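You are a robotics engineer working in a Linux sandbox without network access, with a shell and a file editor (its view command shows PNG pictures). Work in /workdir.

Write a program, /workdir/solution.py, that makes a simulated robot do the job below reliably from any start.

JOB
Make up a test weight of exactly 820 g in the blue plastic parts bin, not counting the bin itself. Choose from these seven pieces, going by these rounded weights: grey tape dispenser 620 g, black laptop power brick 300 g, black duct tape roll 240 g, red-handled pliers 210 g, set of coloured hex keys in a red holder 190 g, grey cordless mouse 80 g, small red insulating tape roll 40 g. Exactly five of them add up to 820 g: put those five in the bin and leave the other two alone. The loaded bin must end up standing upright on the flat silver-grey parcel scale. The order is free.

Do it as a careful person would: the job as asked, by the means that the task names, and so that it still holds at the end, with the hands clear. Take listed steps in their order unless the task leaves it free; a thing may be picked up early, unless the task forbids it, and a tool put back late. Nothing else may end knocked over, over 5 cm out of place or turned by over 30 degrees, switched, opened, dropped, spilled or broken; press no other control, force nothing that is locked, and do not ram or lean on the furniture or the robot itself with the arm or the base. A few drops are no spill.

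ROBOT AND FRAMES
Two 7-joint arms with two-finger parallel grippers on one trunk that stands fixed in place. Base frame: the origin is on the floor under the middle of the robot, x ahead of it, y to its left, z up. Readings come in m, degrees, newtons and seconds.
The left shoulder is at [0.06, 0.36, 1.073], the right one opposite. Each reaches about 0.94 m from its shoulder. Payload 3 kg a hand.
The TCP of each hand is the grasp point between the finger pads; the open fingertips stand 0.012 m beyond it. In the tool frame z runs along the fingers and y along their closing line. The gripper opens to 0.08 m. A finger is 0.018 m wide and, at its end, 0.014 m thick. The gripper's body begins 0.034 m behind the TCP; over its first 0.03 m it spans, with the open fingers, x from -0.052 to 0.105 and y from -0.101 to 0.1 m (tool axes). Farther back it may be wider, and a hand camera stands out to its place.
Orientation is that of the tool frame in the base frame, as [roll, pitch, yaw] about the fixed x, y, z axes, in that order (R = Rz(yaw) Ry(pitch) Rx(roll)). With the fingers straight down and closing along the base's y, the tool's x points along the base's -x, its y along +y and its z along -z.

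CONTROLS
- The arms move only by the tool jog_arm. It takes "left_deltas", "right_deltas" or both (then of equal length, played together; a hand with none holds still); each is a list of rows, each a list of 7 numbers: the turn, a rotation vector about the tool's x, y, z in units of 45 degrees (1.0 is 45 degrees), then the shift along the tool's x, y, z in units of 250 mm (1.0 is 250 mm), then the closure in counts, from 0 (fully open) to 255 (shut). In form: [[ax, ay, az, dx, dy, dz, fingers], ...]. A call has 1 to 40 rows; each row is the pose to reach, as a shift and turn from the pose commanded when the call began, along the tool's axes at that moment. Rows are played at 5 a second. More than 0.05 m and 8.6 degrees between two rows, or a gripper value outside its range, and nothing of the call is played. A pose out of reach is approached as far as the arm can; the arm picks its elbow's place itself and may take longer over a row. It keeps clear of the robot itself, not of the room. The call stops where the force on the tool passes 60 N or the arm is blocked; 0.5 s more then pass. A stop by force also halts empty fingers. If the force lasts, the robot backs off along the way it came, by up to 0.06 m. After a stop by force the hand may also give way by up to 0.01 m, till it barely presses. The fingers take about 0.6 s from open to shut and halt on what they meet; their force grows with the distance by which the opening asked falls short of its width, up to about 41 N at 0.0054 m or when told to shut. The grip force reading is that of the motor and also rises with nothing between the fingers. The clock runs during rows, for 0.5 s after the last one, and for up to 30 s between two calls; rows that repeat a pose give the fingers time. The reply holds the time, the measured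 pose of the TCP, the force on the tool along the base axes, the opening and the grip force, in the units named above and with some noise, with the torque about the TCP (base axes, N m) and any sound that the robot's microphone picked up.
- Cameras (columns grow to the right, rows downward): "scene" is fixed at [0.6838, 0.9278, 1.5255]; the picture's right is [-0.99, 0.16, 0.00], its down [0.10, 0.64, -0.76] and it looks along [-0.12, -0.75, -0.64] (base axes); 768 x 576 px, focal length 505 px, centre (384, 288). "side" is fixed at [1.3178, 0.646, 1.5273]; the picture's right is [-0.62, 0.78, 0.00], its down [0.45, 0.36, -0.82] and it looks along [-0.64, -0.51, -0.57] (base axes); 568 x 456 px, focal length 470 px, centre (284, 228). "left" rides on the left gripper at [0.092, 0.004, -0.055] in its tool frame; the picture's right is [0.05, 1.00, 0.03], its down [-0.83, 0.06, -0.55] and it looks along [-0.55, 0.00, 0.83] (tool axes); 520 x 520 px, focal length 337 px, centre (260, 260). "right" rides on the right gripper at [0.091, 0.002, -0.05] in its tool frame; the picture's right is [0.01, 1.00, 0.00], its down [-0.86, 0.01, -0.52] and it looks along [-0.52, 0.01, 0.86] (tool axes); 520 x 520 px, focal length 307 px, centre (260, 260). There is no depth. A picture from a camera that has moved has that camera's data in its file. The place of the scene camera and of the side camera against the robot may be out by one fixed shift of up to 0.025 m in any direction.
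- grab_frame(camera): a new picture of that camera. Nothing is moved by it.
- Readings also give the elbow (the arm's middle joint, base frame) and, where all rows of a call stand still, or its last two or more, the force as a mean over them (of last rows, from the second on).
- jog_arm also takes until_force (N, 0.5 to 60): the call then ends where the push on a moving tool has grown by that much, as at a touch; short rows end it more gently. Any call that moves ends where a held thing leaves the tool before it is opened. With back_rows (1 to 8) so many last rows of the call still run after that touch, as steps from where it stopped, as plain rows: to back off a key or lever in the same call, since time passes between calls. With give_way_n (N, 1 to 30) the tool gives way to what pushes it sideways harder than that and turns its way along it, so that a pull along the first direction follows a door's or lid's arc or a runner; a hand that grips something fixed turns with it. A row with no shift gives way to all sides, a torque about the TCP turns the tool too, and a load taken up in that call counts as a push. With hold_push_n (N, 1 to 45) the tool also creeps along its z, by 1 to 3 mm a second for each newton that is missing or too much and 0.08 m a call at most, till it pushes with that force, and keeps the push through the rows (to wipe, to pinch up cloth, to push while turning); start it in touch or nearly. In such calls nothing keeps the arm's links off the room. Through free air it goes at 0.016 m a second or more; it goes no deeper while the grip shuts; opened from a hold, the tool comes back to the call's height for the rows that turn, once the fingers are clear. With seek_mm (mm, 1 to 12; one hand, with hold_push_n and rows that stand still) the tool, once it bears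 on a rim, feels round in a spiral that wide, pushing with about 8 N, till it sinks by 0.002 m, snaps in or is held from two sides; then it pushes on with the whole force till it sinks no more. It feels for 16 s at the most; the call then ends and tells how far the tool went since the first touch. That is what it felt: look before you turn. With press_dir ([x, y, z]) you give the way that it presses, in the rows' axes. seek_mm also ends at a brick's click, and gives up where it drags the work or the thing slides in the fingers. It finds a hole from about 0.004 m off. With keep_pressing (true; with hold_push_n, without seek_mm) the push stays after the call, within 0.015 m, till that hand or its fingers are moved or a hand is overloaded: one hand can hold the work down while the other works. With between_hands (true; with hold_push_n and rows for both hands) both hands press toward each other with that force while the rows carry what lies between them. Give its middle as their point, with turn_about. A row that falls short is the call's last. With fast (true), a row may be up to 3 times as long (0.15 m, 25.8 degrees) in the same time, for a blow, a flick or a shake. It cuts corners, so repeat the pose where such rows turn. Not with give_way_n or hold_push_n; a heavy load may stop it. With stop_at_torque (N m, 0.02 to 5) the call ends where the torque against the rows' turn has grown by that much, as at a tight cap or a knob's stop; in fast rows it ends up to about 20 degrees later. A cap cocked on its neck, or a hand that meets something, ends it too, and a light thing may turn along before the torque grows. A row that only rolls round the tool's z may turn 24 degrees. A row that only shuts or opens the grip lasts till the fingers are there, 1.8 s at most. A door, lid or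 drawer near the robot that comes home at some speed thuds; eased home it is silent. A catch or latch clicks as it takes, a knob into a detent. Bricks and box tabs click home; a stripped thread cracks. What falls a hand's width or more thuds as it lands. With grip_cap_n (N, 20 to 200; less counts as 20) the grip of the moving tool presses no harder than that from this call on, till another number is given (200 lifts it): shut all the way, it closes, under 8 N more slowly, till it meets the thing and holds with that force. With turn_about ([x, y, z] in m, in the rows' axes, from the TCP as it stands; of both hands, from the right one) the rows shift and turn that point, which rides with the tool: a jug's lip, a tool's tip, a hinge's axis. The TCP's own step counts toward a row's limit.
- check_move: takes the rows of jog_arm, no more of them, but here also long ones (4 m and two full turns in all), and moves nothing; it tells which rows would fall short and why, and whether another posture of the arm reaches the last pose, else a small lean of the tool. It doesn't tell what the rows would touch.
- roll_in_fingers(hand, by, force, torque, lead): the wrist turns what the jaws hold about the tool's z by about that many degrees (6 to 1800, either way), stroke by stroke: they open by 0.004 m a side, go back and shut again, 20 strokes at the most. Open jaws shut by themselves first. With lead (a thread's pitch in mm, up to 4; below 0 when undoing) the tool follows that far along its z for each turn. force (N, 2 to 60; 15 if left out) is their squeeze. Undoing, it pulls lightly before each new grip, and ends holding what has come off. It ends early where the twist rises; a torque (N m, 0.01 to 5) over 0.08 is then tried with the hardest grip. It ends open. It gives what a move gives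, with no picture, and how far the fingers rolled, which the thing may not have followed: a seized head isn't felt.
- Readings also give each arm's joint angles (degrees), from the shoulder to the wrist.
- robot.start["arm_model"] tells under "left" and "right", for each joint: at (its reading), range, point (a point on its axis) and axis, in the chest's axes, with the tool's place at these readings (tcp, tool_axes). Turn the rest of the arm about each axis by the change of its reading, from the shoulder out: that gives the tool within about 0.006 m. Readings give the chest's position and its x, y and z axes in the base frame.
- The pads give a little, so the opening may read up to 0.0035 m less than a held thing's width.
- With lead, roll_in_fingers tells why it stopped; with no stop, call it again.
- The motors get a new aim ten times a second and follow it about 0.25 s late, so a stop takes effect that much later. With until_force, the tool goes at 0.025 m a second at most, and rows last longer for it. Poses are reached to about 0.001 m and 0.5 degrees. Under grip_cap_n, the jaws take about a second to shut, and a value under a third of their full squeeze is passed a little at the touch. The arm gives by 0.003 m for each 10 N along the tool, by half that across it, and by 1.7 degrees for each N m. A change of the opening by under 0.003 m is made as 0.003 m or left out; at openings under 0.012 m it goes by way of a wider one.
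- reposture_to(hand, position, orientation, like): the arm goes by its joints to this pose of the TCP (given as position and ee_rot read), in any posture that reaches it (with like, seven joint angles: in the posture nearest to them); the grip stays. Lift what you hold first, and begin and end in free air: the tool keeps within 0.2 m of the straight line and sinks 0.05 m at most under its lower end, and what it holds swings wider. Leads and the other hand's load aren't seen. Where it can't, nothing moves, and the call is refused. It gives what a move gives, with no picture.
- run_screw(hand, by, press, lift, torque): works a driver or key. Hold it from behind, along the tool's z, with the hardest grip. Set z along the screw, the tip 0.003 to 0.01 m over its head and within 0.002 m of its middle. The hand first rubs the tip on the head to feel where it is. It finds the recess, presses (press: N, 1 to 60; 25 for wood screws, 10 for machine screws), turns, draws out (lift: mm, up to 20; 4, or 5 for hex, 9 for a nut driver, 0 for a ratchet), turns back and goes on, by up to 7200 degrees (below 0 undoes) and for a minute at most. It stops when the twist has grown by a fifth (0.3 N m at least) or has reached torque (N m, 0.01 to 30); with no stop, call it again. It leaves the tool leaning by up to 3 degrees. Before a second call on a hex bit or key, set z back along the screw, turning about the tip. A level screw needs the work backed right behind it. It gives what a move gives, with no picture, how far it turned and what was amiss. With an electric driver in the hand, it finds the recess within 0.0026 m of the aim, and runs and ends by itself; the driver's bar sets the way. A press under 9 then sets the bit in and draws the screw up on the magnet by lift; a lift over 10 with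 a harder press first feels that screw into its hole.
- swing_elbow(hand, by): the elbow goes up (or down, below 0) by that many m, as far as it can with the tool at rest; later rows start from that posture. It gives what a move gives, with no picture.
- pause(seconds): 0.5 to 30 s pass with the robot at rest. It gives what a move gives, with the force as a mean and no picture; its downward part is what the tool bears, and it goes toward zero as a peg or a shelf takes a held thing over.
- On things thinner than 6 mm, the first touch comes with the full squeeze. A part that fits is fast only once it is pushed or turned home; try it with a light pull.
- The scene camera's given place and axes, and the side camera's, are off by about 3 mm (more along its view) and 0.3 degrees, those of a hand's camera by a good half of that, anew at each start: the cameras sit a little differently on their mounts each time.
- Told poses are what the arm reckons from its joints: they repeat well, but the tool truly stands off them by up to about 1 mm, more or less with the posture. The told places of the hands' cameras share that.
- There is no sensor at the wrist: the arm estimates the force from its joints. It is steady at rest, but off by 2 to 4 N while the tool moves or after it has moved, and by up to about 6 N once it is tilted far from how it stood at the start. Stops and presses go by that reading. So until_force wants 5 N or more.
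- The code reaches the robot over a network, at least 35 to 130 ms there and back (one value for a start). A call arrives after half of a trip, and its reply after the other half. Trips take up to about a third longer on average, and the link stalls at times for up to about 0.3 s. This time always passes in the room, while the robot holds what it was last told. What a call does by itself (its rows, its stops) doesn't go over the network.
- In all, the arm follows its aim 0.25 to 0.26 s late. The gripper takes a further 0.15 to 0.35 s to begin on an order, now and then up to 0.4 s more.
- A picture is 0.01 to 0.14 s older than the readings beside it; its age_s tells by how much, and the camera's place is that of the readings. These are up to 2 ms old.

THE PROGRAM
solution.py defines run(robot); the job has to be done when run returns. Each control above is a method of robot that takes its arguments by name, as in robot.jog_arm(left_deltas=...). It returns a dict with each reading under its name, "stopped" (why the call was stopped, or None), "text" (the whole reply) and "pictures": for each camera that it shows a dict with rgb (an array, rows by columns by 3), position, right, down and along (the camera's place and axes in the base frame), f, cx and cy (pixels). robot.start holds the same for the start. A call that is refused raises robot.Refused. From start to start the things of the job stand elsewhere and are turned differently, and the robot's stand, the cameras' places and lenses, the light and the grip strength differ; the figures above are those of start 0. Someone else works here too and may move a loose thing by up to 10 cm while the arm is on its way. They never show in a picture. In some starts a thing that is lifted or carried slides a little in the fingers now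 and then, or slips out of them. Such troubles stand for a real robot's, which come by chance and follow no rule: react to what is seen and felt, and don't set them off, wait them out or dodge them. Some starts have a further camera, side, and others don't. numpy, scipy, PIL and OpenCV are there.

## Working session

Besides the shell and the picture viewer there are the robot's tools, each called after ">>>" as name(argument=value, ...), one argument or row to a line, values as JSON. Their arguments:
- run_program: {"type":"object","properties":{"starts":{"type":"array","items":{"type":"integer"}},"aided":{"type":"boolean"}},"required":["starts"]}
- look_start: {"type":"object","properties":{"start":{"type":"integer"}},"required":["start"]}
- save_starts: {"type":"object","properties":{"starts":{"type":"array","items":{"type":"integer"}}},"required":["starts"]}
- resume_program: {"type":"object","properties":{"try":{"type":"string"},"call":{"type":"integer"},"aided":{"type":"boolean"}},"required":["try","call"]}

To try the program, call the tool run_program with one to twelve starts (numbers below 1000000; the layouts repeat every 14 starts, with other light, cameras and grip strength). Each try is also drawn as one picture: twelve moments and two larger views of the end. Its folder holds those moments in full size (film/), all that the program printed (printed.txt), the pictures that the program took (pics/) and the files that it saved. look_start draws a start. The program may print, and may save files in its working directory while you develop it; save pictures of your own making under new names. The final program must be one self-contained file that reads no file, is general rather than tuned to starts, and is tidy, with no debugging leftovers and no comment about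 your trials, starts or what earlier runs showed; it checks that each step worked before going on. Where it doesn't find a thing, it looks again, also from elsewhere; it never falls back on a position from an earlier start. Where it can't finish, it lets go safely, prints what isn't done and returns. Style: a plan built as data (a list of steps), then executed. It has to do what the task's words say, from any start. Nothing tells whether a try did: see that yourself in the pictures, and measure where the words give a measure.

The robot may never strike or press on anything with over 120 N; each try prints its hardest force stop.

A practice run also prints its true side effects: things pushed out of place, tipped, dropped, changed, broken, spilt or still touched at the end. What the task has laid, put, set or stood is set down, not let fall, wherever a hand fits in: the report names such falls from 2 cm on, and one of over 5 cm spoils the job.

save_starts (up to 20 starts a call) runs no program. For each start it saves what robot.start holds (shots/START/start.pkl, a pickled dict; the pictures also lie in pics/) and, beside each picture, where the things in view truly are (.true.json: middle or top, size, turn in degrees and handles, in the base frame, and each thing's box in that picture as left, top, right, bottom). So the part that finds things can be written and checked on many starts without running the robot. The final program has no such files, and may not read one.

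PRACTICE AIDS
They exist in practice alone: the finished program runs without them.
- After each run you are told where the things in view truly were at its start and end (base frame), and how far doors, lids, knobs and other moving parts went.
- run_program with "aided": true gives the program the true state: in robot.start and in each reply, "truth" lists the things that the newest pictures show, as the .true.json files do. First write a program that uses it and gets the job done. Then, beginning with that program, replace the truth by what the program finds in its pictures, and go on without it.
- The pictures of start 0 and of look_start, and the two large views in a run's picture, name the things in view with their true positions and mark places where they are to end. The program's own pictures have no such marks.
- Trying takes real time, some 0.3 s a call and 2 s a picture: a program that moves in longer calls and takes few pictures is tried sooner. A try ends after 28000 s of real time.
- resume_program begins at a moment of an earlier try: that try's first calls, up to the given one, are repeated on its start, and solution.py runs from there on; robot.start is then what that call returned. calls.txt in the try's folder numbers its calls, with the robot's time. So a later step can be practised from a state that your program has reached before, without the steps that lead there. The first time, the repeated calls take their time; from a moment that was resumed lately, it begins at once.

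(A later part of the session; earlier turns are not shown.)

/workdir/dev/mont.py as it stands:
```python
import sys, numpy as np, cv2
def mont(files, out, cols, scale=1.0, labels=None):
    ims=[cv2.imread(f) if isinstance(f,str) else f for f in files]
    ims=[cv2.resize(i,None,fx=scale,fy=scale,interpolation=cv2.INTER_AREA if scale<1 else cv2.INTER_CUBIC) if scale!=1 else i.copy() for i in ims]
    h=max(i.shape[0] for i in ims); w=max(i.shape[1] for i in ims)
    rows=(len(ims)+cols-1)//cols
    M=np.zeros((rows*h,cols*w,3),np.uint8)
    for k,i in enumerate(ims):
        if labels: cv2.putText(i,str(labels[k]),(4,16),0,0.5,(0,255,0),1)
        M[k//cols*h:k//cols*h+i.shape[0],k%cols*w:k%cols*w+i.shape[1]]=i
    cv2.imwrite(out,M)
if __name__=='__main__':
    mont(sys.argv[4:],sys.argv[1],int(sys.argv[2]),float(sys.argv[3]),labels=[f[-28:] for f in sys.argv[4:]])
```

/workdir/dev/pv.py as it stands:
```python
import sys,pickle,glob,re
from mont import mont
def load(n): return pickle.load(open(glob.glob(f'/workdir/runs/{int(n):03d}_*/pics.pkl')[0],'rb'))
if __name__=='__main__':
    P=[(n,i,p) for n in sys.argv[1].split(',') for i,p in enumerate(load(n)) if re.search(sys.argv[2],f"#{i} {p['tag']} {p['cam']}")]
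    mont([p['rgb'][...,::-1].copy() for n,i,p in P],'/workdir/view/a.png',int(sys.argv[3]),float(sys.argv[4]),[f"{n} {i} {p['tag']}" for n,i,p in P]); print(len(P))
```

>>> run_program(
  starts=[15,17,20,25,26,22,24],
  aided=true,
)

```text
start 15: the program ran to its end; ended at 64 s after 34 calls; force stops 0; side effects: none; picture: runs/009_start15/film.png
truly, at the start (base frame, m): laptop power brick middle [0.769, 0.183, 0.8], turned -157.0 degrees; parts bin middle [0.673, -0.136, 0.849], turned 104.0 degrees; hex key set middle [0.648, 0.246, 0.8], turned 29.0 degrees; pliers middle [0.662, 0.326, 0.794], turned 8.0 degrees; cordless mouse middle [0.686, 0.59, 0.804], turned -20.0 degrees; insulating tape middle [0.624, 0.095, 0.796], turned 70.0 degrees; parcel scale middle [0.775, -0.369, 0.795], turned -136.0 degrees; lid middle [0.541, 0.439, 0.996], turned -81.0 degrees; water bottle middle [0.541, 0.439, 0.893], turned -81.0 degrees; parcel scale tare button middle [0.676, -0.346, 0.805], slid to -0.0 (shut 0.0, open 0.002); sixteen amp breaker lever middle [0.757, 0.464, 0.87], turned to -35.0 degrees (shut -35.0, open 35.0)
truly, at the end (base frame, m): laptop power brick middle [0.769, 0.183, 0.8], turned -157.0 degrees; parts bin middle [0.673, -0.136, 0.849], turned 104.0 degrees; hex key set middle [0.648, 0.246, 0.8], turned 29.0 degrees; pliers middle [0.662, 0.326, 0.794], turned 8.0 degrees; cordless mouse middle [0.686, 0.59, 0.804], turned -20.0 degrees; insulating tape middle [0.624, 0.095, 0.796], turned 70.0 degrees; parcel scale middle [0.775, -0.369, 0.795], turned -136.0 degrees; water bottle middle [0.541, 0.439, 0.893], turned -81.0 degrees; sixteen amp breaker lever middle [0.757, 0.464, 0.87], turned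 to -35.0 degrees (shut -35.0, open 35.0); lid middle [0.541, 0.439, 0.996], turned -81.0 degrees; sixteen amp breaker middle [0.76, 0.473, 0.833], turned 70.0 degrees; breaker rail board middle [0.817, 0.453, 0.795], turned 70.0 degrees; tape dispenser middle [0.902, 0.223, 0.822], turned 116.0 degrees; screw terminal middle [0.805, 0.59, 0.793], turned -15.0 degrees; screw terminal middle [0.816, 0.632, 0.793], turned -55.0 degrees; screw terminal middle [0.876, 0.607, 0.793], turned -93.0 degrees
truly, parts that move: parcel scale tare button slides from 0 (shut) to 2 (open) mm: -0 at the start, -0 to -0 on the way, -0 at the end; sixteen amp breaker lever turns from -35 (shut) to 35 (open) degrees: -35 at the start, -35 to -35 on the way, -35 at the end

start 17: the program ran to its end; ended at 58 s after 34 calls; force stops 0; side effects: none; picture: runs/009_start17/film.png
truly, at the start (base frame, m): laptop power brick middle [0.698, 0.102, 0.785], turned -23.0 degrees; parts bin middle [0.639, -0.278, 0.833], turned -34.0 degrees; hex key set middle [0.785, 0.425, 0.785], turned -38.0 degrees; pliers middle [0.728, 0.232, 0.779], turned 165.0 degrees; cordless mouse middle [0.812, -0.005, 0.789], turned -108.0 degrees; insulating tape middle [0.61, -0.004, 0.78], turned 82.0 degrees; parcel scale middle [0.684, -0.561, 0.78], turned 165.0 degrees; parcel scale tare button middle [0.653, -0.464, 0.79], slid to -0.0 (shut 0.0, open 0.002); sixteen amp breaker lever middle [0.902, 0.311, 0.855], turned to -35.0 degrees (shut -35.0, open 35.0)
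truly, at the end (base frame, m): laptop power brick middle [0.698, 0.102, 0.785], turned -23.0 degrees; parts bin middle [0.639, -0.278, 0.833], turned -34.0 degrees; hex key set middle [0.785, 0.425, 0.785], turned -38.0 degrees; pliers middle [0.728, 0.232, 0.779], turned 165.0 degrees; cordless mouse middle [0.812, -0.005, 0.789], turned -108.0 degrees; insulating tape middle [0.61, -0.004, 0.78], turned 82.0 degrees; parcel scale middle [0.684, -0.561, 0.78], turned 165.0 degrees; sixteen amp breaker lever middle [0.902, 0.311, 0.855], turned to -35.0 degrees (shut -35.0, open 35.0); sixteen amp breaker middle [0.912, 0.311, 0.817], turned -3.0 degrees; breaker rail board middle [0.908, 0.251, 0.78], turned -3.0 degrees; screw terminal middle [0.882, 0.419, 0.778], turned -50.0 degrees; screw terminal middle [0.853, 0.454, 0.778], turned -129.0 degrees; tape dispenser middle [0.926, 0.004, 0.807], turned 103.0 degrees; screw terminal middle [0.947, 0.447, 0.778], turned -85.0 degrees; water bottle middle [0.653, 0.585, 0.877], turned -85.0 degrees; marker pen middle [1.067, 0.168, 0.78], turned 116.0 degrees
truly, parts that move: parcel scale tare button slides from 0 (shut) to 2 (open) mm: -0 at the start, -0 to -0 on the way, -0 at the end; sixteen amp breaker lever turns from -35 (shut) to 35 (open) degrees: -35 at the start, -35 to -35 on the way, -35 at the end

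start 20: the program ran to its end; ended at 53 s after 34 calls; force stops 0; side effects: none; picture: runs/009_start20/film.png
truly, at the start (base frame, m): laptop power brick middle [0.732, 0.145, 0.784], turned -161.0 degrees; parts bin middle [0.644, -0.085, 0.833], turned 113.0 degrees; hex key set middle [0.666, 0.413, 0.785], turned 26.0 degrees; pliers middle [0.692, 0.337, 0.778], turned 4.0 degrees; cordless mouse middle [0.695, 0.243, 0.789], turned 93.0 degrees; insulating tape middle [0.563, 0.161, 0.78], turned 153.0 degrees; parcel scale middle [0.672, -0.416, 0.78], turned 117.0 degrees; mug middle [0.658, 0.566, 0.818], turned 111.0 degrees
truly, at the end (base frame, m): laptop power brick middle [0.732, 0.145, 0.784], turned -161.0 degrees; parts bin middle [0.644, -0.085, 0.833], turned 113.0 degrees; hex key set middle [0.666, 0.413, 0.785], turned 26.0 degrees; pliers middle [0.692, 0.337, 0.778], turned 4.0 degrees; cordless mouse middle [0.695, 0.243, 0.789], turned 93.0 degrees; insulating tape middle [0.563, 0.161, 0.78], turned 153.0 degrees; parcel scale middle [0.672, -0.416, 0.78], turned 117.0 degrees; mug middle [0.658, 0.566, 0.818], turned 111.0 degrees; breaker rail board middle [0.898, 0.434, 0.779], turned -15.0 degrees; sixteen amp breaker lever middle [0.904, 0.495, 0.855], turned to -35.0 degrees (shut -35.0, open 35.0); tape dispenser middle [0.915, 0.206, 0.807], turned 84.0 degrees; screw terminal middle [0.785, 0.574, 0.778], turned -45.0 degrees; sixteen amp breaker middle [0.914, 0.492, 0.817], turned -15.0 degrees; marker pen middle [1.009, 0.343, 0.78], turned 68.0 degrees; duct tape middle [0.868, 0.014, 0.795], turned -13.0 degrees; return card middle [1.032, 0.477, 0.771], turned -85.0 degrees
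truly, parts that move: parcel scale tare button slides from 0 (shut) to 2 (open) mm: -0 at the start, -0 to -0 on the way, -0 at the end; sixteen amp breaker lever turns from -35 (shut) to 35 (open) degrees: -35 at the start, -35 to -35 on the way, -35 at the end

start 25: the program ran to its end; ended at 68 s after 34 calls; force stops 0; side effects: none; picture: runs/009_start25/film.png
truly, at the start (base frame, m): laptop power brick middle [0.785, 0.126, 0.803], turned 41.0 degrees; parts bin middle [0.702, -0.141, 0.852], turned 60.0 degrees; hex key set middle [0.73, 0.434, 0.803], turned -124.0 degrees; pliers middle [0.713, 0.286, 0.797], turned -147.0 degrees; cordless mouse middle [0.727, 0.203, 0.807], turned -75.0 degrees; insulating tape middle [0.653, 0.081, 0.799], turned -86.0 degrees; parcel scale middle [0.739, -0.42, 0.798], turned -139.0 degrees; parcel scale tare button middle [0.641, -0.392, 0.808], slid to -0.0 (shut 0.0, open 0.002); pen pot middle [0.585, 0.566, 0.838], turned -157.0 degrees
truly, at the end (base frame, m): laptop power brick middle [0.785, 0.126, 0.803], turned 41.0 degrees; parts bin middle [0.702, -0.141, 0.852], turned 60.0 degrees; hex key set middle [0.73, 0.434, 0.803], turned -124.0 degrees; pliers middle [0.713, 0.286, 0.797], turned -147.0 degrees; cordless mouse middle [0.727, 0.203, 0.807], turned -75.0 degrees; insulating tape middle [0.653, 0.081, 0.799], turned -86.0 degrees; parcel scale middle [0.739, -0.42, 0.798], turned -139.0 degrees; sixteen amp breaker lever middle [0.898, 0.439, 0.873], turned to -35.0 degrees (shut -35.0, open 35.0); breaker rail board middle [0.913, 0.38, 0.798], turned 5.0 degrees; sixteen amp breaker middle [0.908, 0.44, 0.835], turned 5.0 degrees; tape dispenser middle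 [0.912, 0.153, 0.825], turned 92.0 degrees; screw terminal middle [0.757, 0.548, 0.796], turned -79.0 degrees; pen pot middle [0.585, 0.566, 0.838], turned -157.0 degrees; screw terminal middle [0.88, 0.552, 0.796], turned -88.0 degrees; water bottle middle [0.716, 0.628, 0.896], turned -106.0 degrees; marker pen middle [1.054, 0.314, 0.798], turned 92.0 degrees
truly, parts that move: parcel scale tare button slides from 0 (shut) to 2 (open) mm: -0 at the start, -0 to -0 on the way, -0 at the end; sixteen amp breaker lever turns from -35 (shut) to 35 (open) degrees: -35 at the start, -35 to -35 on the way, -35 at the end

start 26: the program ran to its end; ended at 63 s after 34 calls; force stops 0; side effects: none; picture: runs/009_start26/film.png
truly, at the start (base frame, m): laptop power brick middle [0.734, 0.116, 0.794], turned 148.0 degrees; parts bin middle [0.68, -0.063, 0.843], turned -70.0 degrees; hex key set middle [0.718, 0.307, 0.794], turned 10.0 degrees; pliers middle [0.682, 0.383, 0.788], turned 7.0 degrees; cordless mouse middle [0.575, 0.497, 0.798], turned 115.0 degrees; insulating tape middle [0.555, 0.152, 0.79], turned 49.0 degrees; parcel scale middle [0.75, -0.343, 0.789], turned 15.0 degrees
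truly, at the end (base frame, m): laptop power brick middle [0.734, 0.116, 0.794], turned 148.0 degrees; parts bin middle [0.68, -0.063, 0.843], turned -70.0 degrees; hex key set middle [0.718, 0.307, 0.794], turned 10.0 degrees; pliers middle [0.682, 0.383, 0.788], turned 7.0 degrees; cordless mouse middle [0.575, 0.497, 0.798], turned 115.0 degrees; insulating tape middle [0.555, 0.152, 0.79], turned 49.0 degrees; parcel scale middle [0.75, -0.343, 0.789], turned 15.0 degrees; sixteen amp breaker lever middle [0.86, 0.533, 0.864], turned to -35.0 degrees (shut -35.0, open 35.0); screw terminal middle [0.77, 0.564, 0.787], turned -81.0 degrees; breaker rail board middle [0.874, 0.474, 0.789], turned 4.0 degrees; sixteen amp breaker middle [0.87, 0.534, 0.826], turned 4.0 degrees; tape dispenser middle [0.904, 0.217, 0.816], turned 98.0 degrees; screw terminal middle [0.855, 0.618, 0.787], turned -18.0 degrees; screw terminal middle [0.783, 0.703, 0.787], turned -157.0 degrees; mug middle [0.564, 0.738, 0.828], turned 128.0 degrees; marker pen middle [1.034, 0.431, 0.789], turned 64.0 degrees
truly, parts that move: parcel scale tare button slides from 0 (shut) to 2 (open) mm: -0 at the start, -0 to -0 on the way, -0 at the end; sixteen amp breaker lever turns from -35 (shut) to 35 (open) degrees: -35 at the start, -35 to -35 on the way, -35 at the end

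start 22: the program ran to its end; ended at 63 s after 34 calls; force stops 0; side effects: none; picture: runs/009_start22/film.png
truly, at the start (base frame, m): laptop power brick middle [0.719, 0.417, 0.784], turned -56.0 degrees; parts bin middle [0.675, -0.214, 0.833], turned -89.0 degrees; hex key set middle [0.682, 0.201, 0.784], turned -146.0 degrees; pliers middle [0.713, 0.314, 0.778], turned -16.0 degrees; cordless mouse middle [0.759, -0.025, 0.788], turned -126.0 degrees; insulating tape middle [0.603, 0.012, 0.78], turned -162.0 degrees; parcel scale middle [0.748, -0.448, 0.779], turned 0.0 degrees
truly, at the end (base frame, m): laptop power brick middle [0.719, 0.417, 0.784], turned -56.0 degrees; parts bin middle [0.675, -0.214, 0.833], turned -89.0 degrees; hex key set middle [0.682, 0.201, 0.784], turned -146.0 degrees; pliers middle [0.713, 0.314, 0.778], turned -16.0 degrees; cordless mouse middle [0.759, -0.025, 0.788], turned -126.0 degrees; insulating tape middle [0.603, 0.012, 0.78], turned -162.0 degrees; parcel scale middle [0.748, -0.448, 0.779], turned 0.0 degrees; sixteen amp breaker lever middle [0.913, 0.407, 0.855], turned to -35.0 degrees (shut -35.0, open 35.0); sixteen amp breaker middle [0.923, 0.409, 0.817], turned 10.0 degrees; breaker rail board middle [0.933, 0.35, 0.779], turned 10.0 degrees; screw terminal middle [0.854, 0.554, 0.777], turned -60.0 degrees; tape dispenser middle [0.912, 0.108, 0.806], turned 60.0 degrees; light bulb box middle [0.635, 0.636, 0.829], turned 28.0 degrees; screw terminal middle [0.837, 0.626, 0.777], turned -19.0 degrees; marker pen middle [1.088, 0.27, 0.78], turned 86.0 degrees; return card middle [1.083, 0.436, 0.771], turned -85.0 degrees
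truly, parts that move: parcel scale tare button slides from 0 (shut) to 2 (open) mm: -0 at the start, -0 to -0 on the way, -0 at the end; sixteen amp breaker lever turns from -35 (shut) to 35 (open) degrees: -35 at the start, -35 to -35 on the way, -35 at the end

start 24: the program ran to its end; ended at 59 s after 34 calls; force stops 0; side effects: none; picture: runs/009_start24/film.png
truly, at the start (base frame, m): laptop power brick middle [0.655, 0.178, 0.804], turned 10.0 degrees; parts bin middle [0.673, -0.229, 0.852], turned -168.0 degrees; hex key set middle [0.75, 0.057, 0.804], turned 112.0 degrees; pliers middle [0.7, 0.339, 0.798], turned -37.0 degrees; cordless mouse middle [0.716, 0.482, 0.808], turned -7.0 degrees; insulating tape middle [0.607, 0.089, 0.799], turned 93.0 degrees; parcel scale middle [0.695, -0.476, 0.799], turned 103.0 degrees; sixteen amp breaker lever middle [0.831, 0.401, 0.874], turned to -35.0 degrees (shut -35.0, open 35.0); sixteen amp breaker middle [0.838, 0.408, 0.836], turned 47.0 degrees
truly, at the end (base frame, m): laptop power brick middle [0.655, 0.178, 0.804], turned 10.0 degrees; parts bin middle [0.673, -0.229, 0.852], turned -168.0 degrees; hex key set middle [0.75, 0.057, 0.804], turned 112.0 degrees; pliers middle [0.7, 0.339, 0.798], turned -37.0 degrees; cordless mouse middle [0.716, 0.482, 0.808], turned -7.0 degrees; insulating tape middle [0.607, 0.089, 0.799], turned 93.0 degrees; parcel scale middle [0.695, -0.476, 0.799], turned 103.0 degrees; sixteen amp breaker lever middle [0.831, 0.401, 0.874], turned to -35.0 degrees (shut -35.0, open 35.0); sixteen amp breaker middle [0.838, 0.408, 0.836], turned 47.0 degrees; breaker rail board middle [0.882, 0.368, 0.799], turned 47.0 degrees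; screw terminal middle [0.793, 0.514, 0.797], turned -34.0 degrees; screw terminal middle [0.805, 0.61, 0.797], turned -124.0 degrees; tape dispenser middle [0.894, 0.084, 0.826], turned 97.0 degrees; marker pen middle [1.034, 0.24, 0.799], turned 62.0 degrees; pen pot middle [0.739, 0.701, 0.839], turned -167.0 degrees; return card middle [1.066, 0.418, 0.79], turned -87.0 degrees
truly, parts that move: sixteen amp breaker lever turns from -35 (shut) to 35 (open) degrees: -35 at the start, -35 to -35 on the way, -35 at the end; parcel scale tare button slides from 0 (shut) to 2 (open) mm: -0 at the start, -0 to -0 on the way, -0 at the end
```

```bash
cd /workdir/dev; ls ../runs; python3 pv.py 9 '(survey|near)' 4 0.85
```

```text
002_start0
003_start4
004_start6
005_start7
006_start4
007_start9
008_start9
009_start15
009_start17
009_start20
009_start22
009_start24
009_start25
009_start26
16
```

View /workdir/view/a.png

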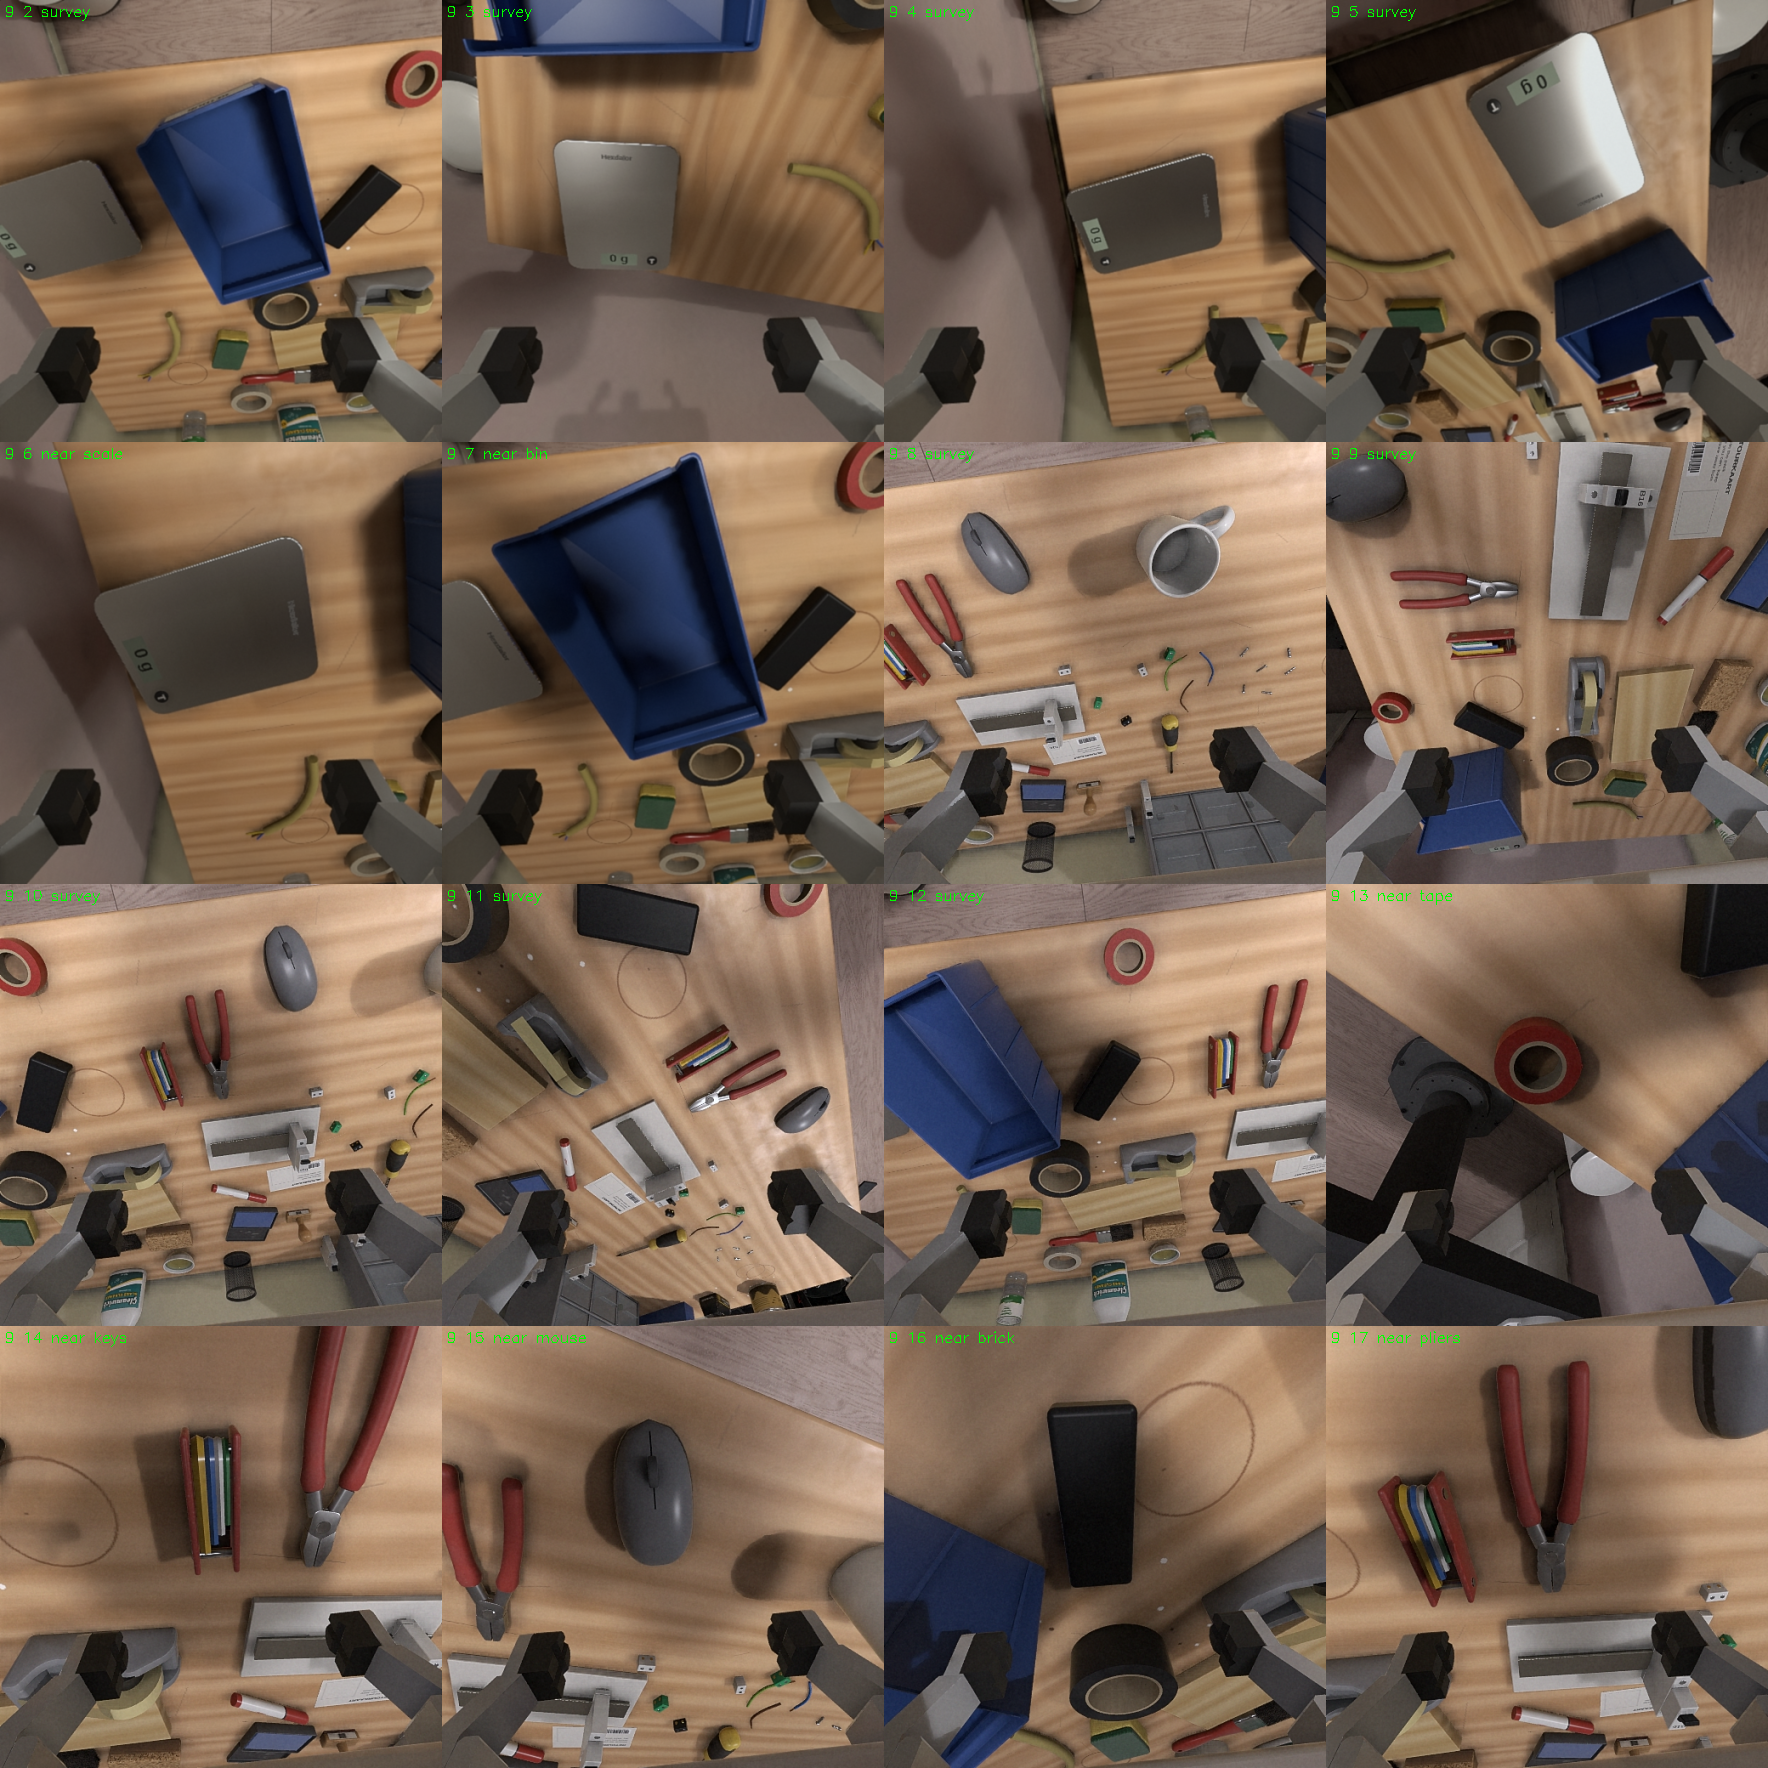

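```bash
cd /workdir; ls; ls dev runs shots view | head -100; cat dev/p1.py
```

```text
dev
pics
runs
shots
solution.py
start0
view
dev:
e1.py
e2.py
e3.py
e4.py
e5.py
e6.py
e7.py
e8.py
fit.py
geo.py
lib0.py
mont.py
p1.py
pv.py
tr.py

runs:
002_start0
003_start4
004_start6
005_start7
006_start4
007_start9
008_start9
009_start15
009_start17
009_start20
009_start22
009_start24
009_start25
009_start26

shots:
0
1
10
11
12
13
14
15
16
17
18
19
2
3
4
5
6
7
8
9

view:
a.png
b.png
c.png
import numpy as np, pickle
from scipy.spatial.transform import Rotation as Rot
def pose(x=0.,y=0.,z=0.,yaw=0.,roll=0.,pitch=0.):
    T=np.eye(4); T[:3,:3]=Rot.from_euler('ZXY',[yaw,roll,pitch],degrees=True).as_matrix(); T[:3,3]=x,y,z; return T
DOWN=np.diag([-1.,1,-1,1]); inv=np.linalg.inv
def up(T,dz): return pose(z=dz)@T
def wrap(a): return (a+180)%360-180
def heading(T): return np.degrees(np.arctan2(T[1,0]-T[0,1],T[0,0]+T[1,1]))
PICS=[]; TRUTH={}
class Arm:
    def __init__(s,robot,side):
        s.robot=robot; s.side=side; s.sign=1 if side=='left' else -1; s.S=np.array([.06,.36*s.sign,1.073]); s.read(robot.start); s.aim=s.at.copy()
        s.closure=255 if robot.start[side+'_grasp_force']>10 else round(255*(1-s.gap/.08))
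    def read(s,r):
        s.r=r; s.at=np.eye(4); s.at[:3,3]=r[s.side+'_position']; s.at[:3,:3]=Rot.from_euler('xyz',r[s.side+'_ee_rot'],degrees=True).as_matrix(); s.gap=r[s.side+'_finger_gap']
        for t in r.get('truth',[]): TRUTH[t['name']]=t
    def twist(s,T):
        d=T[:3,3]-s.S; mid=np.degrees(np.arctan2(d[1],d[0]))-45*s.sign; t=wrap(heading(T@DOWN)-mid); return t,mid+t
    def stretch(s,T):
        z=T[:3,2]; d=T[:3,3]-.207*z-s.S; e=d-(d@z)*z; return np.linalg.norm(d-.088*e/np.linalg.norm(e))
    def ok(s,T): return s.stretch(T)<.705 and abs(s.twist(T)[0])<150
    def route(s,A,B,step):
        ya,yb=s.twist(A)[1],s.twist(B)[1]
        la,lb=[Rot.from_matrix((T@DOWN@pose(yaw=-y))[:3,:3]).as_rotvec() for T,y in((A,ya),(B,yb))]
        n=int(max(np.linalg.norm(B[:3,3]-A[:3,3])/step,np.hypot(yb-ya,np.degrees(np.linalg.norm(lb-la)))/7))+1
        out=[]
        for u in np.arange(1,n+1)/n:
            T=pose(*(A[:3,3]*(1-u)+B[:3,3]*u),yaw=ya+(yb-ya)*u)@DOWN; T[:3,:3]=Rot.from_rotvec(la+(lb-la)*u).as_matrix()@T[:3,:3]; out.append(T)
        return out
    def move(s,*goals,step=.04,hold=1,**kw):
        P=[];A=s.aim
        for B in goals: P+=s.route(A,B,step); A=B
        P+=[P[-1]]*hold
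        for i in range(0,len(P),40):
            D=[inv(s.aim)@T for T in P[i:i+40]]
            r=s.robot.jog_arm(**{s.side+'_deltas':[[*(Rot.from_matrix(d[:3,:3]).as_rotvec(degrees=True)/45).tolist(),*(d[:3,3]/.25).tolist(),s.closure] for d in D]},**kw); s.read(r); s.aim=s.aim@D[-1]
            e=np.linalg.norm(s.aim[:3,3]-s.at[:3,3])
            if r['stopped'] or e>.006:
                print('  STOP',s.side,r['stopped'],round(e,4),[(k,r[k]) for k in r if 'reach' in k or 'sound' in k]); s.aim=s.at.copy(); return False
        return True
    def grip(s,w): s.closure=int(np.clip(round(255*(1-w/.08)),0,255)); s.move(s.aim)
    def show(s,tag):
        L=s.r;h=s.side; print(tag,h,'t',L['t'],'err',np.round((s.at-s.aim)[:3,3]*1000,1),'F',L[h+'_wrist_force'],'gap',s.gap,L[h+'_grasp_force'],'q',np.round(L[h+'_joint angles']).astype(int),'tw %.0f st %.3f'%(s.twist(s.at)[0],s.stretch(s.at)))
    def snap(s,tag,cam=None):
        cam=cam or s.side; r=s.robot.grab_frame(camera=cam)
        for t in r.get('truth',[]): TRUTH[t['name']]=t
        p=dict(r['pictures'][cam]); p.update(tag=tag,cam=cam,tool=s.at.copy(),gap=s.gap,truth=dict(TRUTH)); PICS.append(p)
NAMES=dict(bin='parts bin',scale='parcel scale',brick='laptop power brick',keys='hex key set',pliers='pliers',mouse='cordless mouse',tape='insulating tape')
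def true(n):
    t=TRUTH[NAMES[n]]; return pose(*t['centre'][:2],t['centre'][2]-t['size'][2]/2,t['yaw']+dict(bin=180,mouse=90).get(n,0))
def rel(n):
    t=TRUTH[NAMES[n]]; print('   in bin:',n,np.round((inv(true('bin'))@[*t['centre'],1])[:3]*1000),'yaw',round(wrap(heading(true(n))-heading(true('bin')))),'tilt',t['tilt'],'| bin',TRUTH['parts bin']['centre'],TRUTH['parts bin']['yaw'],TRUTH['parts bin']['tilt'])
```

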